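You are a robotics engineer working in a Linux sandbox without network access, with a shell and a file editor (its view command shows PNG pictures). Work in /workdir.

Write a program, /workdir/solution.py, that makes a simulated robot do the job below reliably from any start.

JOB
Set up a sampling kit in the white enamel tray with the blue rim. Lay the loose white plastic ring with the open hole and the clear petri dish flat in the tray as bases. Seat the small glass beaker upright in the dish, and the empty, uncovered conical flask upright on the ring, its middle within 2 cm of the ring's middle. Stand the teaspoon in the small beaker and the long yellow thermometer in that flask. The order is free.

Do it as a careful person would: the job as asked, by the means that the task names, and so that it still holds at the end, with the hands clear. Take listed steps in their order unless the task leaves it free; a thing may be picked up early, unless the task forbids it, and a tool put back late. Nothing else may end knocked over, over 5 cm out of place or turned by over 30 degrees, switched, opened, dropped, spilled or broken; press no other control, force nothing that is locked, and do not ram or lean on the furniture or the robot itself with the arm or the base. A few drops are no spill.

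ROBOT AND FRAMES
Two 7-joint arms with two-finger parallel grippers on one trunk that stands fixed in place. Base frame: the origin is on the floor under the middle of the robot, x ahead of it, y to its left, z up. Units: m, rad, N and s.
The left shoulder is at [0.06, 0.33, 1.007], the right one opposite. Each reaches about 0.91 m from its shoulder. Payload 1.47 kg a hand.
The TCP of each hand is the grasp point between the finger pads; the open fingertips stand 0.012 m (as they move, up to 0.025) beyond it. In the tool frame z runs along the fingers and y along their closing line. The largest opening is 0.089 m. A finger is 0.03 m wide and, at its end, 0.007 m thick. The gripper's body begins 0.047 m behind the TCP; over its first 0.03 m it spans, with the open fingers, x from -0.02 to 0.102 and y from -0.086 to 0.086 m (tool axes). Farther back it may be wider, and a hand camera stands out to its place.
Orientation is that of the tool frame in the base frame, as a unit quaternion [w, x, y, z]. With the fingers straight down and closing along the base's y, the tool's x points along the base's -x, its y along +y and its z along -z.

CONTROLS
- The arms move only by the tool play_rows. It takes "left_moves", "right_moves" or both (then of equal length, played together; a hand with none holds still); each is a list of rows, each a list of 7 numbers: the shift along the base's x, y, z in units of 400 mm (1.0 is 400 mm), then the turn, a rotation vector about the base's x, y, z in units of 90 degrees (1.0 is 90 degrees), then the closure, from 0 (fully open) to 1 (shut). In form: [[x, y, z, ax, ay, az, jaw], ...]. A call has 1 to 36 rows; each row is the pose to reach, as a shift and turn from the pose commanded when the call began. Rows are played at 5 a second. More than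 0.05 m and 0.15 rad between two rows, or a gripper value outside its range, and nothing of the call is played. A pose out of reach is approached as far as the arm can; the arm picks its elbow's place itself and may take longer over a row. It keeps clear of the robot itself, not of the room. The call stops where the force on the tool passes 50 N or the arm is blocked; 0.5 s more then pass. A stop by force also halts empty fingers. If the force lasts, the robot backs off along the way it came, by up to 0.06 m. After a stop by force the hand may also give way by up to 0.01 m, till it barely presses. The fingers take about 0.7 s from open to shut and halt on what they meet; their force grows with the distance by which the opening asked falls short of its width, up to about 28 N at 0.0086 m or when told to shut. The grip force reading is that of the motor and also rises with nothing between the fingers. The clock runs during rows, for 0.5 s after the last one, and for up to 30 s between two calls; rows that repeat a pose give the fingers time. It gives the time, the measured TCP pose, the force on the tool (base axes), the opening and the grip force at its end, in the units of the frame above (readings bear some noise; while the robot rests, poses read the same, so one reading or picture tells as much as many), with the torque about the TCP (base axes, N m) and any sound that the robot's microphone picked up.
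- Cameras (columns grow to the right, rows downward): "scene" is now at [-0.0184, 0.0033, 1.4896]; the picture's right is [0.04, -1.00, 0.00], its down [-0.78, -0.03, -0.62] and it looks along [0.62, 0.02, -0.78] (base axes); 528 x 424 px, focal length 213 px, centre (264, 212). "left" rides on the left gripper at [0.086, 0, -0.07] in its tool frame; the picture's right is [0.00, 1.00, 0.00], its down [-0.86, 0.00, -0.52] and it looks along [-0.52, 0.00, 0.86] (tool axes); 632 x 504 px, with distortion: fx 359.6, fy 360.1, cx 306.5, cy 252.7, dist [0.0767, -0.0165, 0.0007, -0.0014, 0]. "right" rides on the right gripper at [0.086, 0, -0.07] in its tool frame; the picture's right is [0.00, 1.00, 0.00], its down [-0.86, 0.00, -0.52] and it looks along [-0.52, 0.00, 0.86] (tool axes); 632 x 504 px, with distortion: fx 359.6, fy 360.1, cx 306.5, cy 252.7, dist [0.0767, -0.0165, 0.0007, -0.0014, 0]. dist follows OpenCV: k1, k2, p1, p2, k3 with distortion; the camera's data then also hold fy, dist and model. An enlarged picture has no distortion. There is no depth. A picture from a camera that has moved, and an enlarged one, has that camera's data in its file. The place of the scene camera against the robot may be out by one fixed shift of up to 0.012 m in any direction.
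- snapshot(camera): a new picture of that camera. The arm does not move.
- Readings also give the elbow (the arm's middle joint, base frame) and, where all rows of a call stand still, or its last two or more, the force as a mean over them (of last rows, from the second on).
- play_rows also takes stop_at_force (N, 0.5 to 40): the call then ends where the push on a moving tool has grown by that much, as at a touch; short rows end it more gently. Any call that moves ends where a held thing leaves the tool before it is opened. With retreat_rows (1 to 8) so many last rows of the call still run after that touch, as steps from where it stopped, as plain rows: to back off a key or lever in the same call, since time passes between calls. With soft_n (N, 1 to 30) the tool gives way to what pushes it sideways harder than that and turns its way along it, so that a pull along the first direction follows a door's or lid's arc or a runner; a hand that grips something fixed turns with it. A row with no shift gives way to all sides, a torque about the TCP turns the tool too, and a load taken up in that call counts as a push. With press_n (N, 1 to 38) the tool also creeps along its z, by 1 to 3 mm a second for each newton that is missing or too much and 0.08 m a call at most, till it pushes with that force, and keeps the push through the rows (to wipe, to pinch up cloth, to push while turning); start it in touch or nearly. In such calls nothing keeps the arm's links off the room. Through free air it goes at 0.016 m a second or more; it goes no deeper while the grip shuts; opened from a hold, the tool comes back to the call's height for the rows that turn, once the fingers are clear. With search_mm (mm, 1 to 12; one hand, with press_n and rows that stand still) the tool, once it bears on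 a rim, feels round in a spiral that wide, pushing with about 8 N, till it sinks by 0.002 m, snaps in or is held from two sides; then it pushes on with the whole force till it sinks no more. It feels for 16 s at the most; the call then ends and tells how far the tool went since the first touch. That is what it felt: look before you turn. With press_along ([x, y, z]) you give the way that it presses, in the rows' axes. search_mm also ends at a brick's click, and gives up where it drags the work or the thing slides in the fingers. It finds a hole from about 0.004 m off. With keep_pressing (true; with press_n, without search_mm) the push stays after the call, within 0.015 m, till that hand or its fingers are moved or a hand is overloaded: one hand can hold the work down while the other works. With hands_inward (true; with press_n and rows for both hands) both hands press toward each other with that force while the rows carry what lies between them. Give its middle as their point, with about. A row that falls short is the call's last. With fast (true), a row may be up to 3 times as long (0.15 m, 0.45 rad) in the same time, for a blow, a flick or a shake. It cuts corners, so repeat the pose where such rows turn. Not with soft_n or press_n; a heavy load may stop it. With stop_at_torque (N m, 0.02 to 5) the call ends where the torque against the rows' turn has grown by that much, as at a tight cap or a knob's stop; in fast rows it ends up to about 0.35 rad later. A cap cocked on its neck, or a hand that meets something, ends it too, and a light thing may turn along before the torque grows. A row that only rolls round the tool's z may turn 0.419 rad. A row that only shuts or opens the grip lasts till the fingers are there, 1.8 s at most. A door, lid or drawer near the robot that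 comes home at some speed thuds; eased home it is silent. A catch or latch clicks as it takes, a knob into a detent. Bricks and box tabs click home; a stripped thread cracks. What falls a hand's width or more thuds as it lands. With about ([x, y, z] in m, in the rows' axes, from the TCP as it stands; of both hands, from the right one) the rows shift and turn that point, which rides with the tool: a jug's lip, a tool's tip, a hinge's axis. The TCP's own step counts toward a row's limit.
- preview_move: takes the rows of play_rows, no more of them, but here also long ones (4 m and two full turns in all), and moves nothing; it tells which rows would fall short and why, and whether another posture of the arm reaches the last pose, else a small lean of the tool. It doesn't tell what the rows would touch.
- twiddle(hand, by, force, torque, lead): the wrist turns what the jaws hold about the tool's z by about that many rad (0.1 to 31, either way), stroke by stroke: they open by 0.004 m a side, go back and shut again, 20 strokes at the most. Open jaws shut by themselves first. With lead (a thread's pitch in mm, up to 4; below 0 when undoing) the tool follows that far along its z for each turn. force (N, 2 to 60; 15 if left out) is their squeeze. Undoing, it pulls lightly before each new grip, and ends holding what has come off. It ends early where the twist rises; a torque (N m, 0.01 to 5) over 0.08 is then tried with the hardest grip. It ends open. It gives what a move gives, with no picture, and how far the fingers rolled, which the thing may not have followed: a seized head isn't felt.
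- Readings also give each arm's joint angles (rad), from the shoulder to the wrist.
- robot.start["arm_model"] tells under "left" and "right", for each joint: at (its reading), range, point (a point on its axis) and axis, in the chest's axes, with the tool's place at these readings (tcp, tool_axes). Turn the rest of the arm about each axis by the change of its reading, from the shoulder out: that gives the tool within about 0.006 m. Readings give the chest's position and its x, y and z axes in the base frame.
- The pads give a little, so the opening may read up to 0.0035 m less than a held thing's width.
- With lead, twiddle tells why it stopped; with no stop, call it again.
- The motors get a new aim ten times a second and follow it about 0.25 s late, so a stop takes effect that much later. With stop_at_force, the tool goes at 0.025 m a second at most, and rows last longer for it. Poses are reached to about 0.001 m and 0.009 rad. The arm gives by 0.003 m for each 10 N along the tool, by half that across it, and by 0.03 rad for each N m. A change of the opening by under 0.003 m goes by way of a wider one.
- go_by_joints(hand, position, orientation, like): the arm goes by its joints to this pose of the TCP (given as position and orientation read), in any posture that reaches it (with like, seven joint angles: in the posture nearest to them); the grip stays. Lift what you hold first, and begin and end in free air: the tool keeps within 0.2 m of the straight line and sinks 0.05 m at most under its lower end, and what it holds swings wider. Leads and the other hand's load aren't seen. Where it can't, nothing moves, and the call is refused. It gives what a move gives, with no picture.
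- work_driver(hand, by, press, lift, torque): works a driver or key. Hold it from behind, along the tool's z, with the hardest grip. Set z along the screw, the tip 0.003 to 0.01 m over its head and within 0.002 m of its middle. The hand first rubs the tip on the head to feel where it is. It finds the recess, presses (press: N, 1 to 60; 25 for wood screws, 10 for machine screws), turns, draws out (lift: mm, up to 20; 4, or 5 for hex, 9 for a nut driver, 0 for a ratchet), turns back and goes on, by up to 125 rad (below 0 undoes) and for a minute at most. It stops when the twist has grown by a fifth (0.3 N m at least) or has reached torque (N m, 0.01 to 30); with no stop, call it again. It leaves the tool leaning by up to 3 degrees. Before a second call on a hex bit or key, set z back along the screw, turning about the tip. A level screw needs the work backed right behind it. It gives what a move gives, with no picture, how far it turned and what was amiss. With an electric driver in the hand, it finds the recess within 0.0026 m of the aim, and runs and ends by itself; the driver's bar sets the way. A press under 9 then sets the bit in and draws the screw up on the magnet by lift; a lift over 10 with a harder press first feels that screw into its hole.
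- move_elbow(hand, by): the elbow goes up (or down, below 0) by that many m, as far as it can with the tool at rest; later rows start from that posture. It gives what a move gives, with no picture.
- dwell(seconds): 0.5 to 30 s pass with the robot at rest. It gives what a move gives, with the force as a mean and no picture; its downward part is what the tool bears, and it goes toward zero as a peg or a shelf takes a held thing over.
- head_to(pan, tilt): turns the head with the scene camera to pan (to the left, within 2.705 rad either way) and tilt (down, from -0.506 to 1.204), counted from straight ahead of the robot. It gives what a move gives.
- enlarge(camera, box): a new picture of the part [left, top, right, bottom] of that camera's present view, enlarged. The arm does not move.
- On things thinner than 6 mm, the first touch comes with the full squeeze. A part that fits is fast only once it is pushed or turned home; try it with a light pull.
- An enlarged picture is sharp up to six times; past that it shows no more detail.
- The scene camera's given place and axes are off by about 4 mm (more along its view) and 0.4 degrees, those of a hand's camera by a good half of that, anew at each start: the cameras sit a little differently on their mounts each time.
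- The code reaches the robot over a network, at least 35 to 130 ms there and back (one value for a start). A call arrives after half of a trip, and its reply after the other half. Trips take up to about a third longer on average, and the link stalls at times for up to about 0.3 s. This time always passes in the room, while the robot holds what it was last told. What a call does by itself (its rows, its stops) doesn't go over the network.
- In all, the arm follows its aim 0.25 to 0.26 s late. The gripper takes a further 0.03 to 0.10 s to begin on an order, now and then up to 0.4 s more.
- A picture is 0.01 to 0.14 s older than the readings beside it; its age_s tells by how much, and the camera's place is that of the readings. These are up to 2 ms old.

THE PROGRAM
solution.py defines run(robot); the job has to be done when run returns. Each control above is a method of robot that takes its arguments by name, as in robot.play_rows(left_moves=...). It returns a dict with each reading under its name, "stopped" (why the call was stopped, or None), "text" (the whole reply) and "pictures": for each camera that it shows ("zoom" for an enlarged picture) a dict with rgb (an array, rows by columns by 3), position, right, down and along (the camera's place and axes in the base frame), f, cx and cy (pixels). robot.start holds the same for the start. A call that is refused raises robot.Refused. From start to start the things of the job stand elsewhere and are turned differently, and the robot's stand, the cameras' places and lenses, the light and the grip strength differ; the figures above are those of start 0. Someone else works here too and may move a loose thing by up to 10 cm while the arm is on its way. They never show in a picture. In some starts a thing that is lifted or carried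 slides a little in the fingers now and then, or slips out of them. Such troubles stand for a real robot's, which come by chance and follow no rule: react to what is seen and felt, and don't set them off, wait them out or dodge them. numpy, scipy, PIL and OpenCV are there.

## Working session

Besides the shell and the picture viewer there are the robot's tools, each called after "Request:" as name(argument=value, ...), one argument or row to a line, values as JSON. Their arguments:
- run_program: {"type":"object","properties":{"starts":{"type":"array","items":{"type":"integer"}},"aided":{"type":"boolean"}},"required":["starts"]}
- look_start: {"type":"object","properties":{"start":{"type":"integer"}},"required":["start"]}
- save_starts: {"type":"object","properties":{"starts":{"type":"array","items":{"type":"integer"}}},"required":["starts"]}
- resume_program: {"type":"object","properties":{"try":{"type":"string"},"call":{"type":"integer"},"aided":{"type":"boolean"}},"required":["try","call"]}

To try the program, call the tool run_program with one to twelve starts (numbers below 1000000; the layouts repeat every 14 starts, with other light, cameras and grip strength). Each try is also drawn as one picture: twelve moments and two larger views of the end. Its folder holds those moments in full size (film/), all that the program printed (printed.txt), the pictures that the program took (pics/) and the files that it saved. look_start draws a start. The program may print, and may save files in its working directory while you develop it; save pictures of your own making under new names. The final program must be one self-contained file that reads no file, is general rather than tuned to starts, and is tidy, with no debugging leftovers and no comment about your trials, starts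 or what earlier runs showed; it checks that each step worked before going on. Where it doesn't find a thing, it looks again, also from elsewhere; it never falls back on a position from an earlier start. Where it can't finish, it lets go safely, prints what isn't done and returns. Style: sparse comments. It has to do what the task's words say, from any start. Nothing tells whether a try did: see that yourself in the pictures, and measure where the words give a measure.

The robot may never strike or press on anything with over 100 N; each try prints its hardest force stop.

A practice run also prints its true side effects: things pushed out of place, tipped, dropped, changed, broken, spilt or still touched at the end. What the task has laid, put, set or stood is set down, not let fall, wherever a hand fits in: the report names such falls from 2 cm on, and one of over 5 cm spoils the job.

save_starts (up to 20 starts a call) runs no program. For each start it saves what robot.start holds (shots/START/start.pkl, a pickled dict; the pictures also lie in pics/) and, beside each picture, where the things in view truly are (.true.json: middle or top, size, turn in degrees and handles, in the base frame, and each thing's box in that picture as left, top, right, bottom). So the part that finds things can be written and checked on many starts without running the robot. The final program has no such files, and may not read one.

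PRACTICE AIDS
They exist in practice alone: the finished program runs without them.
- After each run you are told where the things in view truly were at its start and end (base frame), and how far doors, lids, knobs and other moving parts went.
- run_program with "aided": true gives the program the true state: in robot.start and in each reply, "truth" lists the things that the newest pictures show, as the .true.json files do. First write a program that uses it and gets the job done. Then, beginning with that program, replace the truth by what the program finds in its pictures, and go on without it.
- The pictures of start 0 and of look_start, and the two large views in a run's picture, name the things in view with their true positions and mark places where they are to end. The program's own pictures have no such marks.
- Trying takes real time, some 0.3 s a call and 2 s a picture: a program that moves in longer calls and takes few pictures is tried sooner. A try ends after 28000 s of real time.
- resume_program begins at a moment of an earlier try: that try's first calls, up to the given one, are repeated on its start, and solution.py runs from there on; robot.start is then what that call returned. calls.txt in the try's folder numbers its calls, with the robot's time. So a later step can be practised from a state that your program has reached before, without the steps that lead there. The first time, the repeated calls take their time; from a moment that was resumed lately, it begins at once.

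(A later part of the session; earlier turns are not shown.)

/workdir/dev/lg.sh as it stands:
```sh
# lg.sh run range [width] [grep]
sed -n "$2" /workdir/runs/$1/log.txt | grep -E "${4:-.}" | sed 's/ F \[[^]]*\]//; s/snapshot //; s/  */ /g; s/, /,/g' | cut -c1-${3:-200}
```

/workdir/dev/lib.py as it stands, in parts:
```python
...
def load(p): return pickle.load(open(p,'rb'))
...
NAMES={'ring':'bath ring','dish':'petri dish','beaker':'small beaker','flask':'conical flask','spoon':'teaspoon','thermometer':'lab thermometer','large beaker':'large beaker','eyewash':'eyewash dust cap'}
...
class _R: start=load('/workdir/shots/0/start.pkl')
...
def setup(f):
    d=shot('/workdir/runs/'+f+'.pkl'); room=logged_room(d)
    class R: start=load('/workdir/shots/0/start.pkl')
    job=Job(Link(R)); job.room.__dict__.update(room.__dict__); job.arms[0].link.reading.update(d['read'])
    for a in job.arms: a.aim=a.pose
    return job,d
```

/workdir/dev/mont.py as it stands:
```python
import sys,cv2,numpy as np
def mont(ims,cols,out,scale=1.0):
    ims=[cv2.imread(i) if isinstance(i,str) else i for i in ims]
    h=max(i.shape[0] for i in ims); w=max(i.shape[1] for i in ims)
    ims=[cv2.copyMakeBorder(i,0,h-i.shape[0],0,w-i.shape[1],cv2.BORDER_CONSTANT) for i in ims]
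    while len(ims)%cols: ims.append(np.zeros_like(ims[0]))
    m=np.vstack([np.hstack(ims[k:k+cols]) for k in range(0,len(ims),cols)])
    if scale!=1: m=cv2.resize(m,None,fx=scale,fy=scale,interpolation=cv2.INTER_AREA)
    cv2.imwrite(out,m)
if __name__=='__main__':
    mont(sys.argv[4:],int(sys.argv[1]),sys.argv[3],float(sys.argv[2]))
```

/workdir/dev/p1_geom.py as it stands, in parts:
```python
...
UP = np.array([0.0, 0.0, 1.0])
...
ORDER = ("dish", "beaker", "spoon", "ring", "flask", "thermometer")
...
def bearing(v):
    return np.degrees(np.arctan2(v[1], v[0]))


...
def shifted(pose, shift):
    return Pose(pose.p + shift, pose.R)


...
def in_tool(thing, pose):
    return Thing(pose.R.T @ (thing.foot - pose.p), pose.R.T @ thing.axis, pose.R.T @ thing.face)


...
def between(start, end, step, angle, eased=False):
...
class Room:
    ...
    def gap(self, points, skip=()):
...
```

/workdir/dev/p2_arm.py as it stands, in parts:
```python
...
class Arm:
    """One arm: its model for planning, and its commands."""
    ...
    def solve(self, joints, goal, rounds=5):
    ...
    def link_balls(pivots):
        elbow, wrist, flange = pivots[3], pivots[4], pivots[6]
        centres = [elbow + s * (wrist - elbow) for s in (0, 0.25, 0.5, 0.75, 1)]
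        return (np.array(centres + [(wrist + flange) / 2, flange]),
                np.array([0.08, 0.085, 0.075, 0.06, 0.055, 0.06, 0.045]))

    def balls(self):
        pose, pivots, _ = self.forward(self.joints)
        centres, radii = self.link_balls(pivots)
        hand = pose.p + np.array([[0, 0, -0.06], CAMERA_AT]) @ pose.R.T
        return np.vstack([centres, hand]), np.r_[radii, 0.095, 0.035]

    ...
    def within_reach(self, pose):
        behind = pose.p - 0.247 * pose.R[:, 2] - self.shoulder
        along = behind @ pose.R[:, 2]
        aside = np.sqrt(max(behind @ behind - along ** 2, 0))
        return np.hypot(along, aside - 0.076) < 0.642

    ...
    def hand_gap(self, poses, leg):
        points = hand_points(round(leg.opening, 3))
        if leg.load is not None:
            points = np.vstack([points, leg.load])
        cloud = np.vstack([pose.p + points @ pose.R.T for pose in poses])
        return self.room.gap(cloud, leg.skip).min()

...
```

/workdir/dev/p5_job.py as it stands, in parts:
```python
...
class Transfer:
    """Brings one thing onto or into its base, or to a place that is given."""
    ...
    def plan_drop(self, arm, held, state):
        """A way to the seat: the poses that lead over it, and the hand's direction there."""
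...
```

```bash
cd /workdir/dev; cat lib.py; grep -n "TROUBLE\|plan \|lower" /workdir/runs/013_start10/log.txt | cut -c1-160 | head -70
```

```text
import pickle,json,time,glob,sys
for _f in ('p1_geom.py','p2_arm.py','p3_see.py','p4_eyes.py'): exec(open('/workdir/dev/'+_f).read())
from mont import mont
np.set_printoptions(precision=4,suppress=True,linewidth=170)
def load(p): return pickle.load(open(p,'rb'))
def pose_of(read,h):
    w,x,y,z=read[h+'_orientation']; return Pose(np.array(read[h+'_position']),Rotation.from_quat([x,y,z,w]).as_matrix())
def overlay(view,draws,scale=1,im=None,col=(0,0,255)):
    if im is None: im=cv2.resize(view.rgb[:,:,::-1],None,fx=scale,fy=scale,interpolation=cv2.INTER_CUBIC)
    for draw in draws:
        for s in draw(view.eye):
            px,_=view.pixels(s.points[0])
            for u,v in px:
                if abs(u)<5000 and abs(v)<5000: cv2.circle(im,(int(round((u+.5)*scale-.5)),int(round((v+.5)*scale-.5))),1,col,-1)
    return im
NAMES={'ring':'bath ring','dish':'petri dish','beaker':'small beaker','flask':'conical flask','spoon':'teaspoon','thermometer':'lab thermometer','large beaker':'large beaker','eyewash':'eyewash dust cap'}
import os
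_src=open('/workdir/dev/p4_true.py').read(); exec(_src[_src.index('def true_thing'):_src.index('class Eyes')])
def shot(f):
    d=load(f); d['pic']['rgb']=cv2.imdecode(d['pic']['rgb'],1); d['file']=f; return d
def mounts(run):
    c=run+'/fault.cache'
    if not os.path.exists(c):
        ds=[shot(f) for f in sorted(glob.glob(run+'/[0-9]*.pkl'))[:9]]; out={}
        for h in('left','right'):
            out[h]=np.mean([camera_fault(View(d['pic']),finger_strokes(pose_of(d['read'],h),d['read'][h+'_opening']),0.003) for d in ds if d['side']==h and d['read'][h+'_opening']>0.085][:3],0)
        z=[shot(f'{run}/{int(l.split()[0]):03d}.pkl') for l in open(run+'/log.txt') if ' enlarge ' in l and 'survey' in l]; z=sorted(z[::-1],key=lambda d:round(d['pic']['f'],-2))[:1]
        if z:
            t=z[0]['truth']['enamel tray']
            out['scene']=camera_fault(View(z[0]['pic']),draw_tray(np.r_[(t.get('centre') or t['top'])[:2],0.85][None],[0],('blue','dark'))(None),0.01,0.003)
        pickle.dump(out,open(c,'wb'))
    return load(c)
def view_of(d):
    v=View(d['pic'],mounts(os.path.dirname(d['file'])).get(d['side'],(0,0,0,0)))
    LINK.reading.update(d['read'])
    for arm in ARMS:
        for part in arm.outline(): v.hide(part)
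    return v
def true_room(T):
    room=Room(); room.bench=0.85
    t=T['enamel tray']; room.tray=Pose(np.r_[(t.get('centre') or t['top'])[:2],0.85],np.eye(3))
    e=np.r_[T['eyewash dust cap']['centre'][:2],0.85]
    room.screen=Pose(np.array([0.6,e[1]-0.155+0.003,0.85]),np.eye(3))
    room.things['eyewash']=Thing(e,UP); room.things['eyewash lever']=Thing(e+[-0.02,0.035,0],UP)
    room.things['large beaker']=Thing(room.tray.p+[0.249,-0.152,0],UP)
    for n,k in NAMES.items():
        if k in T and n in ORDER: room.things[n]=true_thing(n,T[k])
    return room
def err(name,thing,T):
    return (middle_of(name,thing)-T[NAMES[name]]['centre'])*1000
def index(pattern):
    out=[]
    for run in sorted(glob.glob('/workdir/runs/'+pattern)):
        for l in open(run+'/log.txt'):
            w=l.split('|')[0].split()
            if len(w)>3 and w[2] in('snapshot','enlarge'): out.append((f'{run}/{int(w[0]):03d}.pkl',' '.join(w[4:])))
    return out

def logged_room(d):
    room=Room(); room.bench,t,sc=d['room']; room.tray=t and Pose(*t); room.screen=sc and Pose(*sc); room.things={k:Thing(*v) for k,v in d['things'].items()}; return room
def mm(v): return '['+' '.join('%.0f'%x for x in v)+']'

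class _R: start=load('/workdir/shots/0/start.pkl')
LINK=Link(_R); ARMS=[Arm(LINK,h,Room()) for h in('left','right')]
exec(open('/workdir/dev/p5_job.py').read())
def setup(f):
    d=shot('/workdir/runs/'+f+'.pkl'); room=logged_room(d)
    class R: start=load('/workdir/shots/0/start.pkl')
    job=Job(Link(R)); job.room.__dict__.update(room.__dict__); job.arms[0].link.reading.update(d['read'])
    for a in job.arms: a.aim=a.pose
    return job,d
25:    plan dish left yaw -45 tilt 0 n 1 1.6s
52:    lower dish True yaw -60 above 0.0011 6.5s
60:    plan beaker left yaw -90 tilt 15 n 1 1.4s
73:    plan beaker left yaw -75 tilt 15 n 1 1.7s
111:    lower beaker True yaw -60 above 0.0002 15.2s
120:    plan spoon left yaw 1 tilt 0 n 1 0.7s
125:    plan spoon left yaw 1 tilt 0 n 1 0.8s
165:    lower spoon True yaw -60 above 0.0015 8.8s
174:    plan ring left yaw -45 tilt 0 n 1 3.4s
198:    lower ring True yaw -45 above 0.0016 5.9s
207:    plan flask right yaw -60 tilt 30 n 3 2.6s
218:TROUBLE there is no way on with the flask
252:    plan flask right yaw -60 tilt 30 n 3 3.2s
263:TROUBLE there is no way on with the flask
296:    plan flask right yaw -60 tilt 30 n 3 2.9s
307:TROUBLE there is no way on with the flask
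341:    plan flask right yaw -60 tilt 30 n 3 1.7s
352:TROUBLE there is no way on with the flask
386:    plan flask right yaw -60 tilt 30 n 3 3.9s
397:TROUBLE there is no way on with the flask
431:    plan flask right yaw -60 tilt 30 n 3 3.6s
442:TROUBLE there is no way on with the flask
475:    plan flask right yaw -60 tilt 30 n 3 2.8s
480:    plan flask NONE 24.0s
482:    plan flask NONE 22.0s
483:    plan flask NONE 22.4s
484:TROUBLE no arm can bring the flask to its place
511:    plan flask right yaw -60 tilt 30 n 3 2.2s
522:TROUBLE there is no way on with the flask
```

```bash
cd /workdir/dev; grep -n "TROUBLE\|plan \|lower" /workdir/runs/013_start12/log.txt | cut -c1-160 | head -70; ls /workdir/runs | tr '\n' ' '; df -h /workdir | tail -1
```

```text
26:    plan dish left yaw -15 tilt 0 n 1 1.4s
39:    plan dish NONE 0.3s
41:    plan dish NONE 0.4s
42:    plan dish right yaw 105 tilt 0 n 1 1.1s
69:    lower dish True yaw 60 above 0.0011 5.1s
78:    plan dish left yaw 0 tilt 0 n 1 2.3s
102:    lower dish True yaw -15 above 0.0026 4.6s
110:    plan beaker left yaw -90 tilt 30 n 1 2.0s
140:    lower beaker False yaw -60 above 0.0754 11.8s
142:TROUBLE there is no way on with the beaker
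173:    plan beaker left yaw -90 tilt 30 n 1 1.7s
205:    lower beaker False yaw -60 above 0.0111 11.7s
228:    lower beaker True yaw -60 above 0.0050 11.9s
236:    plan spoon left yaw 0 tilt 0 n 1 0.9s
282:    lower spoon True yaw -60 above -0.0004 10.7s
292:    plan ring left yaw -45 tilt 0 n 1 3.8s
316:    lower ring True yaw -45 above 0.0012 5.5s
324:    plan flask right yaw 45 tilt 30 n 1 1.4s
350:    lower flask True yaw 90 above -0.0034 8.1s
358:    plan thermometer left yaw -90 tilt 0 n 1 1.3s
398:    lower thermometer True yaw -90 above 0.0036 11.8s
002_start3 003_start0 004_start0 004_start3 005_start15 005_start16 005_start18 005_start19 005_start21 005_start22 005_start27 006_start0 006_start1 006_start3 006_start4 007_start0 007_start1 008_start10 008_start11 008_start12 008_start13 008_start2 008_start3 008_start4 008_start5 008_start6 008_start7 008_start8 008_start9 009_start0 009_start2 009_start3 010_start0 010_start2 010_start3 011_start0 011_start1 011_start2 011_start3 012_start1 012_start3 012_start4 012_start5 012_start6 012_start7 012_start8 012_start9 013_start10 013_start11 013_start12 013_start13 013_start4 013_start5 013_start7 013_start8 013_start9 /dev/vda        252G  3.6G   78G   5% /
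```

```bash
cd /workdir/dev; sh lg.sh 013_start10 '200,224p' 220; echo; sh lg.sh 013_start12 '110,236p' 200
```

```text
124 286.6 l 11 [0.42,0.1556,0.9706] open 0.0642 
125 286.6 left put ring | 
126 286.6 enlarge scene put ring | 
 find ring 0.63 [0.458 0.187 0.861] lean 0 err [1,1,1] 1.0s
 settle ring True stayed 0.62 err [1,1,1] 0.1s
127 291.4 l 13 [0.3688,0.5021,1.2174] open 0.0642 
128 292.6 go_by_joints l 0 [0.37,0.5003,1.2172] open 0.0642 
 plan flask right yaw -60 tilt 30 n 3 2.6s
129 300.4 r 22 [0.6354,-0.125,1.0496] open 0.0699 
130 300.4 right ready flask | 
 find flask 0.55 [ 0.661 -0.166 0.923] lean 0 err [1,-1,1] 0.6s
 settle flask True stayed 0.55 err [1,-1,1] 0.1s
131 302.3 r 1 [0.6399,-0.1325,1.0376] open 0.0699 
132 305.9 r 15 sf [0.6604,-0.1653,0.9719] open 0.0699 
133 305.9 right at flask | 
 still_there flask True stayed 0.39 err [1,-1,1] 0.2s
134 308.0 r 3 [0.6603,-0.165,0.9722] open 0.0386 
135 310.3 r 8 [0.6603,-0.1662,1.0524] open 0.0386 ['flask [0.66,-0.166,1.003] y162 t1 z0.93']
TROUBLE there is no way on with the flask
136 313.3 r 1 [0.6603,-0.1661,1.0524] open 0.0386 
137 321.1 r 36 sf [0.6594,-0.1659,0.9807] open 0.0386 ['flask [0.659,-0.166,0.931] y162 t0 z0.858']
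138 323.1 r 20 sf [0.6603,-0.1642,0.9725] open 0.0386 STOP row 7 (right hand): touch ['flask [0.66,-0.164,0.923] y162 t0 z0.85']
139 324.5 r 3 [0.6598,-0.1657,0.9722] open 0.0702 
140 327.1 r 10 [0.6498,-0.1474,1.0502] open 0.0702 
141 331.3 r 17 [0.3709,-0.5009,1.2184] open 0.0702 

 plan beaker left yaw -90 tilt 30 n 1 2.0s
72 179.2 l 23 [0.5248,-0.2024,1.0047] open 0.0889 
73 179.2 left ready beaker | 
 find beaker 0.67 [ 0.525 -0.252 0.897] lean 0 err [-1,-3,-1] 0.5s
 settle beaker True stayed 0.66 err [-1,-3,-1] 0.0s
74 181.3 l 1 [0.5259,-0.2134,0.9912] open 0.0889 
75 184.9 l 15 sf [0.5257,-0.2514,0.926] open 0.0889 
76 184.9 left at beaker | 
 still_there beaker True stayed 0.65 err [-1,-3,-1] 0.2s
77 186.5 l 3 [0.5262,-0.2517,0.9257] open 0.0758 
78 188.8 l 8 [0.5255,-0.2518,1.0058] open 0.0758 ['beaker [0.525,-0.249,0.978] y-137 t1 z0.93']
79 195.4 l 29 [0.4678,0.3753,1.0077] open 0.0758 ['beaker [0.466,0.378,0.98] y-107 t1 z0.932']
80 195.4 left align beaker 0.075 | 
81 195.4 enlarge scene align beaker 0.075 | 
 in_hand beaker 0.55 [0.466 0.377 0.98 ] lean 0 err [0,0,0] 3.0s
 find dish 0.41 [0.467 0.374 0.86 ] lean 0 err [0,0,-1] 1.3s
 settle dish True stayed 0.41 err [0,0,-1] 0.1s
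82 200.8 l 1 [0.4684,0.3727,1.007] open 0.0758 ['beaker [0.466,0.375,0.98] y-107 t1 z0.931']
83 200.8 left align beaker 0.075 | 
84 200.8 enlarge scene align beaker 0.075 | 
 in_hand beaker 0.54 [0.469 0.376 0.981] lean 3 err [3,1,1] 2.8s
 find dish 0.39 [0.467 0.373 0.86 ] lean 0 err [0,-1,-1] 1.0s
 settle dish True stayed 0.39 err [0,-1,-1] 0.1s
85 206.1 l 3 [0.4673,0.3715,1.0055] open 0.0758 ['beaker [0.464,0.373,0.978] y-107 t3 z0.927']
86 206.1 left align beaker 0.075 | 
87 206.1 enlarge scene align beaker 0.075 | 
 in_hand beaker 0.57 [0.464 0.371 0.98 ] lean 5 err [0,-3,2] 2.2s
 find dish 0.38 [0.467 0.373 0.86 ] lean 0 err [0,-1,-1] 0.7s
 settle dish True stayed 0.38 err [0,-1,-1] 0.1s
88 210.6 l 4 [0.4698,0.3729,1.0062] open 0.0758 ['beaker [0.469,0.376,0.979] y-107 t2 z0.929']
 lower beaker False yaw -60 above 0.0754 11.8s
89 212.3 l 2 [0.4692,0.3738,1.0144] open 0.0758 ['beaker [0.468,0.376,0.987] y-107 t2 z0.938']
TROUBLE there is no way on with the beaker
90 220.4 l 36 [0.5065,-0.0199,1.0041] open 0.0758 ['beaker [0.506,-0.017,0.977] y-126 t1 z0.928']
91 225.5 l 23 [0.5261,-0.2523,1.0024] open 0.0758 ['beaker [0.527,-0.25,0.975] y-137 t2 z0.925']
92 233.3 l 36 sf [0.5261,-0.2526,0.9303] open 0.0758 ['beaker [0.527,-0.25,0.903] y-137 t2 z0.853']
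93 234.7 l 20 sf [0.5265,-0.2528,0.9263] open 0.0758 STOP row 4 (left hand): touch ['beaker [0.527,-0.25,0.899] y-137 t2 z0.849']
94 236.0 l 3 [0.5264,-0.2528,0.9263] open 0.0887 ['beaker [0.528,-0.25,0.898] y-137 t0 z0.85']
95 238.4 l 9 [0.5256,-0.2319,1.0041] open 0.0887 
96 243.9 l 24 [0.371,0.5005,1.2175] open 0.0887 
97 246.1 l 8 [0.3573,0.2372,1.2313] open 0.0887 
98 246.1 left survey 2 | 
99 248.8 l 9 [0.3802,0.119,1.2116] open 0.0887 
100 248.8 left survey 2 | 
101 252.1 l 12 [0.3695,0.4994,1.2178] open 0.0887 
102 254.9 r 11 [0.3702,-0.1387,1.2363] open 0.0889 
103 254.9 right survey 2 | 
104 257.3 r 8 [0.4397,-0.0293,1.2045] open 0.0889 
105 257.3 right survey 2 | 
106 261.0 r 15 [0.3701,-0.4993,1.2173] open 0.0889 
107 261.0 enlarge scene survey 2 | 
 find ring 0.63 [ 0.44 -0.011 0.856] lean 0 err [0,0,0] 1.2s
 settle ring True stayed 0.63 err [0,0,0] 0.2s
 find dish 0.43 [0.469 0.375 0.86 ] lean 0 err [2,1,-1] 0.9s
 settle dish True stayed 0.43 err [2,1,-1] 0.2s
 find flask 0.40 [ 0.67 -0.131 0.922] lean 0 err [-1,-1,0] 1.3s
 settle flask True stayed 0.40 err [-1,-1,0] 0.2s
 find beaker 0.46 [ 0.528 -0.25 0.897] lean 0 err [0,0,-1] 0.7s
 settle beaker True stayed 0.46 err [0,0,-1] 0.2s
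 find spoon 0.58 [0.448 0.144 0.86 ] lean 92 err [0,0,-1] 2.3s
 settle spoon True stayed 0.58 err [0,0,-1] 0.1s
 find thermometer 0.53 [0.591 0.268 0.859] lean 90 err [1,-1,0] 2.2s
 settle thermometer True stayed 0.53 err [1,-1,0] 0.1s
 plan beaker left yaw -90 tilt 30 n 1 1.7s
108 280.9 l 23 [0.5269,-0.2053,1.0045] open 0.0887 
109 280.9 left ready beaker | 
 find beaker 0.66 [ 0.528 -0.252 0.897] lean 0 err [0,-2,-1] 0.5s
 settle beaker True stayed 0.66 err [0,-2,-1] 0.0s
110 282.4 l 1 [0.527,-0.2149,0.9903] open 0.0887 
111 285.9 l 15 sf [0.5284,-0.2519,0.926] open 0.0887 
112 285.9 left at beaker | 
 still_there beaker True stayed 0.64 err [0,-2,-1] 0.2s
113 287.7 l 3 [0.5286,-0.2517,0.9255] open 0.0755 
114 289.9 l 8 [0.5273,-0.253,1.0051] open 0.0755 ['beaker [0.527,-0.251,0.978] y-137 t0 z0.929']
115 296.6 l 29 [0.4693,0.3759,1.0089] open 0.0755 ['beaker [0.468,0.377,0.982] y-108 t1 z0.933']
116 296.6 left align beaker 0.075 | 
117 296.6 enlarge scene align beaker 0.075 | 
 in_hand beaker 0.56 [0.467 0.374 0.983] lean 2 err [-1,-3,1] 2.7s
 find dish 0.41 [0.468 0.374 0.86 ] lean 0 err [1,0,-1] 1.2s
 settle dish True stayed 0.41 err [1,0,-1] 0.1s
118 301.7 l 2 [0.4699,0.3754,1.0061] open 0.0755 ['beaker [0.469,0.377,0.979] y-107 t2 z0.929']
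119 301.7 left align beaker 0.075 | 
120 301.7 enlarge scene align beaker 0.075 | 
 in_hand beaker 0.55 [0.468 0.375 0.981] lean 0 err [-1,-2,2] 2.4s
 find dish 0.40 [0.468 0.374 0.86 ] lean 0 err [1,0,-1] 1.0s
 settle dish True stayed 0.40 err [1,0,-1] 0.1s
121 306.1 l 1 [0.4703,0.3742,1.0059] open 0.0755 
122 309.7 l 15 sf [0.4709,0.3748,0.9488] open 0.0755 ['beaker [0.47,0.376,0.922] y-107 t2 z0.872']
123 309.7 left align beaker 0.018 | 
124 309.7 enlarge scene align beaker 0.018 | 
 in_hand beaker 0.57 [0.469 0.374 0.923] lean 0 err [-1,-2,2] 2.6s
 find dish 0.30 [0.471 0.375 0.86 ] lean 0 err [4,1,-1] 1.1s
 settle dish True stayed 0.30 err [4,1,-1] 0.1s
125 314.4 l 1 [0.4727,0.3754,0.9491] open 0.0755 ['beaker [0.472,0.377,0.922] y-107 t2 z0.872']
126 316.7 l 36 sf [0.4729,0.3756,0.9425] open 0.0755 STOP row 9 (left hand): touch ['beaker [0.473,0.377,0.915] y-107 t2 z0.866']
 lower beaker False yaw -60 above 0.0111 11.7s
127 319.9 l 13 [0.4729,0.3748,1.017] open 0.0755 ['beaker [0.472,0.376,0.99] y-107 t2 z0.94']
128 320.8 l 1 [0.4729,0.3754,1.0067] open 0.0755 ['beaker [0.472,0.377,0.979] y-107 t2 z0.93']
129 320.8 left align beaker 0.075 | 
130 320.8 enlarge scene align beaker 0.075 | 
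 in_hand beaker 0.55 [0.472 0.375 0.98 ] lean 1 err [0,-2,1] 3.0s
 find dish 0.42 [0.469 0.375 0.86 ] lean 0 err [2,1,-1] 1.1s
 settle dish True stayed 0.42 err [2,1,-1] 0.1s
131 326.0 l 1 [0.4709,0.3742,1.0075] open 0.0755 ['beaker [0.47,0.376,0.98] y-108 t1 z0.931']
132 326.0 left align beaker 0.075 | 
133 326.0 enlarge scene align beaker 0.075 | 
 in_hand beaker 0.55 [0.469 0.374 0.981] lean 1 err [-1,-2,1] 2.3s
 find dish 0.42 [0.469 0.374 0.86 ] lean 0 err [2,0,-1] 1.0s
 settle dish True stayed 0.42 err [2,0,-1] 0.1s
134 330.4 l 1 [0.4709,0.374,1.0067] open 0.0755 
135 333.9 l 15 sf [0.4711,0.375,0.9501] open 0.0755 ['beaker [0.471,0.377,0.923] y-108 t2 z0.873']
136 333.9 left align beaker 0.018 | 
137 333.9 enlarge scene align beaker 0.018 | 
 in_hand beaker 0.58 [0.47 0.375 0.924] lean 0 err [-1,-2,1] 2.8s
 find dish 0.30 [0.471 0.375 0.86 ] lean 0 err [4,1,-1] 1.0s
 settle dish True stayed 0.30 err [4,1,-1] 0.1s
138 338.7 l 1 [0.4719,0.3741,0.9499] open 0.0755 
139 342.3 l 36 sf [0.4732,0.3752,0.9362] open 0.0755 STOP row 15 (left hand): touch ['dish [0.469,0.375,0.861] y115 t0 z0.854','beaker [0.473,0.377,0.909] y-108 t2 z0.859']
 lower beaker True yaw -60 above 0.0050 11.9s
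140 343.7 l 3 [0.4732,0.3752,0.9363] open 0.0889 
141 346.4 l 11 [0.4481,0.4133,1.0156] open 0.0889 
142 346.4 left put beaker | 
143 346.4 enlarge scene put beaker | 
 find beaker 0.53 [0.471 0.376 0.905] lean 0 err [-2,-2,-3] 1.0s
 settle beaker True stayed 0.67 err [-2,-2,-3] 0.1s
144 350.6 l 11 [0.3699,0.5003,1.2171] open 0.0889 
 plan spoon left yaw 0 tilt 0 n 1 0.9s
```

```bash
cd /workdir/dev; export OMP_NUM_THREADS=1; cat > t30.py <<'E'
from lib import *
for run in sorted(glob.glob('/workdir/runs/01[123]*')):
    f=sorted(glob.glob(run+'/[0-9]*.pkl'))
    if not f: continue
    d=load(f[-1]); T=d['truth']
    out=[]
    for n in ORDER:
        t=T.get(NAMES[n])
        if t and 'centre' in t: out.append(f"{n[:2]} {t['centre']} t{t['tilt']} z{t['foot_top_z'][0]}")
    print(run[-11:],' '.join(out).replace(', ',','))
E
python t30.py; ls /workdir/runs/013_start12 | grep -v pkl; cat /workdir/runs/013_start12/printed.txt
```

```text
/011_start0 di [0.466,0.37,0.861] t0 z0.854 be [0.468,0.372,0.906] t0 z0.858 sp [0.48,0.361,0.927] t92 z0.858 ri [0.471,0.181,0.86] t0 z0.854 fl [0.471,0.184,0.939] t0 z0.867 th [0.473,0.173,1.02] t83 z0.87
/011_start1 di [0.515,0.425,0.861] t0 z0.854 be [0.414,-0.233,0.898] t0 z0.85 sp [0.498,0.195,0.861] t0 z0.854 ri [0.429,-0.065,0.856] t0 z0.85 fl [0.705,-0.233,0.922] t0 z0.85 th [0.64,0.32,0.859] t0 z0.854
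/011_start2 di [0.466,0.315,0.861] t0 z0.854 be [0.467,0.315,0.906] t0 z0.858 sp [0.467,0.306,0.922] t58 z0.859 ri [0.47,0.125,0.86] t0 z0.854 fl [0.471,0.127,0.939] t0 z0.867 th [0.472,0.116,1.02] t83 z0.87
/011_start3 di [0.52,0.411,0.861] t0 z0.854 be [0.522,0.412,0.908] t3 z0.857 sp [0.498,0.181,0.861] t5 z0.853 ri [0.52,0.276,0.86] t0 z0.854 fl [0.521,0.279,0.939] t0 z0.867 th [0.525,0.269,1.02] t83 z0.87
/012_start1 di [0.515,0.425,0.861] t0 z0.854 be [0.516,0.427,0.906] t0 z0.858 sp [0.521,0.419,0.922] t58 z0.859 ri [0.52,0.235,0.86] t0 z0.854 fl [0.523,0.239,0.939] t0 z0.867 th [0.526,0.229,1.02] t84 z0.87
/012_start3 di [0.517,0.41,0.861] t0 z0.854 be [0.519,0.411,0.906] t0 z0.858 sp [0.53,0.298,0.861] t18 z0.85 ri [0.539,0.206,0.86] t0 z0.854 fl [0.541,0.208,0.939] t0 z0.867 th [0.544,0.198,1.02] t85 z0.87
/012_start4 di [0.554,-0.115,0.857] t0 z0.85 be [0.385,-0.255,0.898] t0 z0.85 sp [0.416,0.045,0.861] t0 z0.854 ri [0.408,-0.11,0.856] t0 z0.85 fl [0.598,-0.256,0.922] t0 z0.85 th [0.558,0.17,0.859] t0 z0.854
/012_start5 di [0.611,-0.06,0.857] t0 z0.85 be [0.509,-0.218,0.898] t0 z0.85 sp [0.459,0.095,0.861] t0 z0.854 ri [0.451,-0.06,0.856] t0 z0.85 fl [0.695,-0.178,0.922] t0 z0.85 th [0.601,0.22,0.859] t0 z0.854
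/012_start6 di [0.465,0.43,0.861] t0 z0.854 be [0.467,0.431,0.906] t0 z0.858 sp [0.471,0.423,0.922] t58 z0.859 ri [0.47,0.24,0.86] t0 z0.854 fl [0.475,0.244,0.939] t0 z0.867 th [0.478,0.233,1.019] t81 z0.87
/012_start7 di [0.564,-0.104,0.857] t0 z0.85 be [0.525,-0.214,0.898] t0 z0.85 sp [0.448,0.094,0.861] t0 z0.854 ri [0.44,-0.061,0.856] t0 z0.85 fl [0.643,-0.235,0.922] t0 z0.85 th [0.59,0.219,0.859] t0 z0.854
/012_start8 di [0.54,0.002,0.857] t0 z0.85 be [0.54,-0.16,0.898] t0 z0.85 sp [0.419,0.145,0.861] t0 z0.854 ri [0.411,-0.01,0.856] t0 z0.85 fl [0.691,-0.126,0.922] t0 z0.85 th [0.561,0.27,0.859] t0 z0.854
/012_start9 di [0.631,0.021,0.857] t0 z0.85 be [0.446,-0.217,0.898] t0 z0.85 sp [0.498,0.172,0.861] t0 z0.854 ri [0.468,0.003,0.856] t0 z0.85 fl [0.607,-0.13,0.922] t0 z0.85 th [0.64,0.297,0.859] t0 z0.854
013_start10 di [0.452,0.374,0.861] t0 z0.854 be [0.454,0.377,0.906] t0 z0.858 sp [0.465,0.36,0.928] t68 z0.86 ri [0.457,0.186,0.86] t0 z0.854 fl [0.661,-0.166,0.922] t0 z0.85 th [0.576,0.27,0.859] t0 z0.854
013_start11 di [0.43,0.326,0.861] t0 z0.854 be [0.43,0.326,0.906] t0 z0.858 sp [0.434,0.317,0.922] t58 z0.859 ri [0.435,0.134,0.86] t0 z0.854 fl [0.439,0.136,0.939] t0 z0.867 th [0.44,0.125,1.02] t83 z0.87
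013_start12 di [0.47,0.376,0.861] t0 z0.854 be [0.473,0.378,0.908] t3 z0.857 sp [0.476,0.369,0.924] t58 z0.861 ri [0.47,0.185,0.86] t0 z0.854 fl [0.473,0.188,0.939] t0 z0.867 th [0.476,0.178,1.02] t84 z0.87
013_start13 di [0.515,0.352,0.861] t0 z0.854 be [0.516,0.351,0.906] t0 z0.858 sp [0.521,0.342,0.923] t59 z0.858 ri [0.52,0.162,0.86] t0 z0.854 fl [0.519,0.165,0.939] t0 z0.867 th [0.524,0.155,1.02] t83 z0.87
/013_start4 di [0.435,0.276,0.861] t0 z0.854 be [0.438,0.277,0.906] t0 z0.858 sp [0.445,0.268,0.924] t89 z0.858 ri [0.44,0.087,0.86] t0 z0.854 fl [0.448,0.089,0.939] t0 z0.867 th [0.451,0.078,1.02] t83 z0.87
/013_start5 di [0.478,0.324,0.861] t0 z0.854 be [0.476,0.324,0.906] t0 z0.858 sp [0.483,0.311,0.925] t97 z0.858 ri [0.484,0.134,0.86] t0 z0.854 fl [0.488,0.134,0.939] t0 z0.867 th [0.488,0.123,1.02] t83 z0.87
/013_start7 di [0.465,0.323,0.861] t0 z0.854 be [0.466,0.323,0.906] t0 z0.858 sp [0.468,0.313,0.922] t58 z0.859 ri [0.472,0.133,0.86] t0 z0.854 fl [0.474,0.135,0.939] t0 z0.867 th [0.477,0.124,1.02] t84 z0.87
/013_start8 di [0.439,0.377,0.861] t0 z0.854 be [0.441,0.377,0.906] t0 z0.858 sp [0.444,0.367,0.923] t59 z0.858 ri [0.443,0.185,0.86] t0 z0.854 fl [0.448,0.189,0.939] t0 z0.867 th [0.449,0.178,1.019] t82 z0.87
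/013_start9 di [0.515,0.403,0.861] t0 z0.854 be [0.516,0.404,0.906] t0 z0.858 sp [0.524,0.392,0.925] t95 z0.858 ri [0.519,0.212,0.86] t0 z0.854 fl [0.52,0.213,0.939] t0 z0.867 th [0.523,0.203,1.02] t82 z0.87
calls.txt
film
film.png
log.txt
pics
printed.txt
solution.py
Looking again: there is no way on with the beaker
calls 264 cpu 198
```

```bash
cd /workdir/dev; export OMP_NUM_THREADS=1; cat > t31.py <<'E'
from lib import *
import types
def why(self, legs, state=None):
    pose, joints = state or (self.pose, self.joints)
    path=[]
    for i,leg in enumerate(legs):
        poses = between(pose, leg.to, 0.02, 0.09)
        if not self.within_reach(leg.to): return f'reach leg{i}'
        g=self.hand_gap(poses, leg)
        if g < leg.margin: return f'gap leg{i} {g:.4f}'
        pose, path = leg.to, path + poses
    others, sizes = self.other.balls()
    for k,pose in enumerate(path):
        after, pivots = self.solve(joints, pose)
        room_left = np.minimum(after - self.limits[:, 0], self.limits[:, 1] - after)
        if pivots is None: return f'noik {k}/{len(path)}'
        if np.abs(after - joints).max() > 0.4: return f'jump {k}/{len(path)}'
        if room_left.min() < 0.12: return f'limit j{room_left.argmin()} {k}/{len(path)}'
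        if after[3]>2.85: return 'j3'
        if pivots[3, 2] < self.shoulder[2] + 0.06: return f'elbow {k}/{len(path)}'
        joints = after
        centres, radii = self.link_balls(pivots)
        if (self.room.gap(centres) - radii).min() < 0.012: return f'link {k}/{len(path)} {(self.room.gap(centres) - radii).min():.3f}'
        centres, radii = np.vstack([centres, pose.p]), np.r_[radii, 0.1]
        spacing = np.linalg.norm(centres[:, None] - others, axis=-1)
        if (spacing - sizes - radii[:, None]).min() < 0.0: return 'other'
    return 'ok'
old=Arm.rehearse
def reh(self,legs,state=None):
    r=old(self,legs,state); print('   ',len(legs),legs[0].to.p.round(3),'yaw %.0f'%bearing(legs[-1].to.R[:,0]),why(self,legs,state)); return r
Arm.rehearse=reh
job,d=setup(sys.argv[1]); name=sys.argv[2]; arm=job.arms[sys.argv[3]=='r']
t=Transfer(job.eyes,name); t.arm=arm
held=in_tool(job.room.things[name],arm.pose); t.width=float(sys.argv[4])
pose=shifted(arm.pose,float(sys.argv[5])*UP); j=arm.joints
for p in between(arm.pose,pose,0.02,0.1): j=arm.solve(j,p)[0]
print(j, arm.joints)
print(t.plan_drop(arm,held,(pose,j)))
E
python t31.py 013_start10/133 flask r 0.0386 0.08 | cut -c1-150 | head -70; python t31.py 013_start12/087 beaker l 0.0758 0.01 | cut -c1-150 | head -30
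```

```text
[ 0.0546  0.5205  0.5959  1.257  -0.8077  1.5113  1.7196] [ 0.019  0.545  0.583  1.443 -0.843  1.34   1.831]
    3 [0.458 0.186 1.064] yaw 90 ok
    3 [0.458 0.186 1.064] yaw 90 gap leg0 0.0007
    5 [0.499 0.01  1.058] yaw 90 gap leg0 0.0007
    5 [0.429 0.01  1.058] yaw 90 gap leg0 0.0007
    5 [ 0.56  -0.095  1.054] yaw 90 gap leg0 -0.0059
    5 [ 0.49  -0.095  1.054] yaw 90 gap leg0 -0.0059
    5 [0.438 0.116 1.062] yaw 90 gap leg0 0.0046
    5 [0.368 0.116 1.062] yaw 90 gap leg0 0.0023
    4 [ 0.66  -0.165  1.102] yaw 90 gap leg0 -0.0052
    5 [ 0.66  -0.165  1.102] yaw 90 gap leg0 -0.0052
    6 [ 0.66  -0.165  1.102] yaw 90 gap leg0 -0.0052
    6 [ 0.66  -0.165  1.102] yaw 90 gap leg0 -0.0052
    6 [ 0.66  -0.165  1.102] yaw 90 gap leg0 -0.0052
    6 [ 0.66  -0.165  1.102] yaw 90 gap leg0 -0.0052
    6 [ 0.66  -0.165  1.102] yaw 90 gap leg0 -0.0052
    6 [ 0.66  -0.165  1.102] yaw 90 gap leg0 -0.0052
    4 [ 0.66  -0.165  1.152] yaw 90 gap leg0 -0.0052
    5 [ 0.66  -0.165  1.152] yaw 90 gap leg0 -0.0052
    6 [ 0.66  -0.165  1.152] yaw 90 gap leg0 -0.0052
    6 [ 0.66  -0.165  1.152] yaw 90 gap leg0 -0.0052
    6 [ 0.66  -0.165  1.152] yaw 90 gap leg0 -0.0052
    6 [ 0.66  -0.165  1.152] yaw 90 gap leg0 -0.0052
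    6 [ 0.66  -0.165  1.152] yaw 90 gap leg0 -0.0052
    6 [ 0.66  -0.165  1.152] yaw 90 gap leg0 -0.0052
    4 [ 0.66  -0.165  1.222] yaw 90 reach leg0
    5 [ 0.66  -0.165  1.222] yaw 90 reach leg0
    6 [ 0.66  -0.165  1.222] yaw 90 reach leg0
    6 [ 0.66  -0.165  1.222] yaw 90 reach leg0
    6 [ 0.66  -0.165  1.222] yaw 90 reach leg0
    6 [ 0.66  -0.165  1.222] yaw 90 reach leg0
    6 [ 0.66  -0.165  1.222] yaw 90 reach leg0
    6 [ 0.66  -0.165  1.222] yaw 90 reach leg0
    5 [ 0.64  -0.131  1.121] yaw 90 gap leg0 -0.0034
    6 [ 0.64  -0.131  1.121] yaw 90 gap leg0 -0.0034
    3 [0.457 0.186 1.064] yaw 75 ok
    3 [0.457 0.186 1.064] yaw 75 gap leg0 0.0020
    5 [0.499 0.01  1.058] yaw 75 gap leg0 0.0015
    5 [0.429 0.01  1.058] yaw 75 gap leg0 0.0007
    5 [ 0.56  -0.095  1.054] yaw 75 gap leg0 -0.0060
    5 [ 0.49  -0.095  1.054] yaw 75 gap leg0 -0.0060
    5 [0.438 0.116 1.062] yaw 75 gap leg0 0.0046
    5 [0.368 0.116 1.062] yaw 75 gap leg0 0.0022
    4 [ 0.66  -0.165  1.102] yaw 75 gap leg0 -0.0052
    5 [ 0.66  -0.165  1.102] yaw 75 gap leg0 -0.0052
    6 [ 0.66  -0.165  1.102] yaw 75 gap leg0 -0.0052
    6 [ 0.66  -0.165  1.102] yaw 75 gap leg0 -0.0052
    6 [ 0.66  -0.165  1.102] yaw 75 gap leg0 -0.0052
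    6 [ 0.66  -0.165  1.102] yaw 75 gap leg0 -0.0052
    6 [ 0.66  -0.165  1.102] yaw 75 gap leg0 -0.0052
    6 [ 0.66  -0.165  1.102] yaw 75 gap leg0 -0.0052
    4 [ 0.66  -0.165  1.152] yaw 75 gap leg0 -0.0052
    5 [ 0.66  -0.165  1.152] yaw 75 gap leg0 -0.0052
    6 [ 0.66  -0.165  1.152] yaw 75 gap leg0 -0.0052
    6 [ 0.66  -0.165  1.152] yaw 75 gap leg0 -0.0052
    6 [ 0.66  -0.165  1.152] yaw 75 gap leg0 -0.0052
    6 [ 0.66  -0.165  1.152] yaw 75 gap leg0 -0.0052
    6 [ 0.66  -0.165  1.152] yaw 75 gap leg0 -0.0052
    6 [ 0.66  -0.165  1.152] yaw 75 gap leg0 -0.0052
    4 [ 0.66  -0.165  1.222] yaw 75 reach leg0
    5 [ 0.66  -0.165  1.222] yaw 75 reach leg0
    6 [ 0.66  -0.165  1.222] yaw 75 reach leg0
    6 [ 0.66  -0.165  1.222] yaw 75 reach leg0
    6 [ 0.66  -0.165  1.222] yaw 75 reach leg0
    6 [ 0.66  -0.165  1.222] yaw 75 reach leg0
    6 [ 0.66  -0.165  1.222] yaw 75 reach leg0
    6 [ 0.66  -0.165  1.222] yaw 75 reach leg0
    5 [ 0.64  -0.131  1.121] yaw 75 gap leg0 -0.0034
    6 [ 0.64  -0.131  1.121] yaw 75 gap leg0 -0.0034
    3 [0.458 0.186 1.064] yaw 105 ok
[-0.2911 -0.2865 -0.0655  2.273   0.5453  1.1691 -1.6177] [-0.29  -0.278 -0.065  2.293  0.552  1.143 -1.632]
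    3 [0.466 0.37  1.005] yaw -57 link 4/10 -0.000
    3 [0.467 0.37  1.005] yaw -42 link 4/10 0.000
    3 [0.465 0.37  1.005] yaw -72 link 4/10 -0.001
    3 [0.468 0.37  1.005] yaw -27 link 4/10 0.000
    3 [0.464 0.371 1.005] yaw -87 link 4/10 -0.001
    3 [0.47  0.376 1.005] yaw 93 link 4/10 0.002
None
```

```bash
cd /workdir/runs; for n in beaker flask; do b=$([ $n = beaker ] && echo dish || echo ring); for r in 011_start0 011_start2 011_start3 012_start1 012_start3 012_start6 013_*; do echo -n "$r: "; awk -v n=$n -v b=$b '/enlarge scene align/ && $0~n {h=$7; on=1} on && /in_hand/ {e=$0; sub(/.*lean /,"",e); sub(/ [0-9.]*s$/,"",e); printf "%s L%s ", h, e} on && /settle/ {e=$0; sub(/.*err /,"",e); sub(/ [0-9.]*s$/,"",e); printf "B%s | ", e; on=0}' $r/log.txt | sed 's/, /,/g; s/ err //g'; echo; done; done
```

```text
011_start0: 0.055 L1[1,-1,0] B[1,1,0] | 0.018 L2[0,-1,0] B[1,0,0] | 
011_start2: 0.055 L1[1,-2,2] B[0,1,0] | 0.055 L1[0,-1,3] B[0,1,0] | 0.018 L1[1,-1,3] B[2,1,0] | 
011_start3: 0.055 L1[-1,-3,4] B[2,0,0] | 0.055 L0[0,-2,3] B[2,0,0] | 0.018 L1[-2,-3,4] B[4,0,0] | 0.018 L2[-1,-2,3] B[4,0,0] | 0.055 L0[-1,-3,4] B[1,0,0] | 0.055 L1[-1,-3,4] B[1,0,0] | 0.018 L1[-1,-3,4] B[3,0,0] | 0.018 L1[-2,-3,4] B[4,0,0] | 0.055 L1[-1,-3,3] B[2,0,0] | 0.055 L0[-1,-2,3] B[2,0,0] | 0.018 L0[-1,-2,3] B[3,0,0] | 0.055 L0[-1,-3,5] B[1,0,0] | 0.055 L0[0,-3,4] B[1,0,0] | 0.018 L1[-1,-2,4] B[3,0,0] | 0.018 L1[-1,-2,4] B[4,0,0] | 0.055 L13[-9,18,3] B[5,1,0] | 0.055 L12[-12,21,20] B[4,0,0] | 0.055 L1[-15,25,15] B[5,1,0] | 0.055 L3[-5,9,-5] B[4,2,0] | 0.055 L22[-6,11,5] B[5,2,0] | 0.055 L18[-9,17,25] B[4,1,0] | 0.055 L1[0,-1,3] B[1,1,0] | 0.055 L0[0,-1,2] B[1,1,0] | 0.018 L0[0,-1,3] B[3,1,0] | 
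012_start1: 0.075 L1[-1,-1,0] B[1,0,1] | 0.018 L1[-1,-1,0] B[1,0,1] | 
012_start3: 0.075 L4[1,0,0] B[1,1,0] | 0.075 L1[0,0,-1] B[1,1,0] | 0.018 L0[1,0,0] B[1,0,0] | 
012_start6: 0.075 L1[0,-1,2] B[1,0,-1] | 0.018 L1[0,0,-2] B[2,-1,-1] | 
013_start10: 0.075 L0[-1,-1,3] B[-1,1,0] | 0.018 L2[-1,0,2] B[2,3,0] | 0.018 L1[1,0,1] B[0,0,0] | 0.018 L1[1,1,-1] B[1,2,0] | 
013_start11: 0.075 L1[1,-1,0] B[1,1,0] | 0.075 L2[1,-1,0] B[1,0,0] | 0.075 L2[0,-1,1] B[0,0,0] | 0.018 L1[0,-1,-1] B[2,0,0] | 
013_start12: 0.075 L0[0,0,0] B[0,0,-1] | 0.075 L3[3,1,1] B[0,-1,-1] | 0.075 L5[0,-3,2] B[0,-1,-1] | 0.075 L2[-1,-3,1] B[1,0,-1] | 0.075 L0[-1,-2,2] B[1,0,-1] | 0.018 L0[-1,-2,2] B[4,1,-1] | 0.075 L1[0,-2,1] B[2,1,-1] | 0.075 L1[-1,-2,1] B[2,0,-1] | 0.018 L0[-1,-2,1] B[4,1,-1] | 
013_start13: 0.075 L1[2,-1,3] B[3,0,0] | 0.075 L0[2,-1,2] B[3,0,0] | 0.075 L0[1,-1,2] B[2,0,0] | 0.018 L1[1,-1,2] B[3,-1,0] | 0.075 L0[1,-1,1] B[2,1,0] | 0.075 L1[1,0,1] B[2,1,0] | 0.018 L1[2,-1,1] B[3,0,0] | 
013_start4: 0.075 L1[0,-1,3] B[3,0,0] | 0.018 L2[-1,-1,3] B[4,0,0] | 
013_start5: 0.075 L0[1,-1,1] B[3,0,0] | 0.018 L2[3,-1,1] B[3,0,0] | 0.018 L1[1,-1,0] B[1,-1,0] | 
013_start7: 0.075 L1[0,0,2] B[0,0,1] | 0.018 L1[0,0,1] B[0,-1,1] | 
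013_start8: 0.075 L2[1,-1,2] B[2,1,-2] | 0.018 L2[0,-1,1] B[2,0,-2] | 
013_start9: 0.075 L1[1,0,0] B[2,0,0] | 0.018 L1[1,0,-1] B[2,1,0] | 
011_start0: 0.055 L2[0,-1,-5] B[2,1,0] | 0.055 L1[1,-1,-4] B[1,1,0] | 0.018 L1[1,-2,-4] B[2,1,0] | 
011_start2: 0.055 L1[1,-1,-6] B[0,1,0] | 0.018 L0[1,-1,-4] B[0,1,0] | 
011_start3: 0.055 L1[1,0,-1] B[3,0,0] | 0.018 L1[1,0,-2] B[3,1,0] | 0.018 L1[1,-1,-4] B[2,1,0] | 
012_start1: 0.075 L3[-3,-2,-2] B[-1,1,2] | 0.075 L2[-2,0,-2] B[0,1,2] | 0.075 L2[-3,-2,-3] B[-1,1,2] | 0.018 L0[-3,-2,-2] B[-1,2,2] | 
012_start3: 0.075 L3[-2,-1,-5] B[2,2,0] | 0.075 L1[-1,0,-2] B[1,2,0] | 0.018 L1[-1,-1,-3] B[1,1,0] | 
012_start6: 0.075 L3[-5,-2,-2] B[1,1,-1] | 0.075 L2[-3,-1,-3] B[1,0,-1] | 0.075 L2[-4,-2,-2] B[0,1,-1] | 0.018 L1[-3,-2,-2] B[1,1,-1] | 
013_start10: 
013_start11: 0.075 L1[-2,0,0] B[0,1,0] | 0.018 L1[-3,-1,-2] B[0,1,0] | 
013_start12: 0.075 L0[0,-2,-4] B[2,0,0] | 0.018 L1[-1,-2,-4] B[1,1,0] | 
013_start13: 0.075 L4[4,-10,6] B[2,1,0] | 0.075 L11[2,1,-8] B[2,1,0] | 0.075 L6[-2,-3,5] B[2,1,0] | 0.075 L8[2,0,-15] B[2,1,0] | 0.075 L1[1,-2,-4] B[2,2,0] | 0.018 L1[2,-1,-6] B[2,1,0] | 
013_start4: 0.075 L1[-1,0,-4] B[2,0,0] | 0.018 L3[-4,-1,-3] B[2,0,0] | 0.018 L0[-4,0,-2] B[2,0,0] | 
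013_start5: 0.075 L1[0,0,-3] B[1,0,0] | 0.075 L0[-1,-2,-4] B[1,0,0] | 0.018 L1[-1,-1,-3] B[2,0,0] | 
013_start7: 0.075 L2[-3,0,-2] B[0,1,1] | 0.075 L0[-2,0,-3] B[0,1,1] | 0.018 L1[-2,0,-3] B[0,1,1] | 
013_start8: 0.075 L2[-2,-1,-2] B[1,1,-1] | 0.075 L1[-1,0,-1] B[1,1,-1] | 0.075 L1[-1,-2,-4] B[1,1,-1] | 0.018 L2[-2,-1,-3] B[1,1,-1] | 
013_start9: 0.075 L2[-1,1,0] B[0,1,1] | 0.075 L0[1,0,-2] B[1,1,1] | 0.018 L1[0,0,-3] B[0,0,1] | 
```

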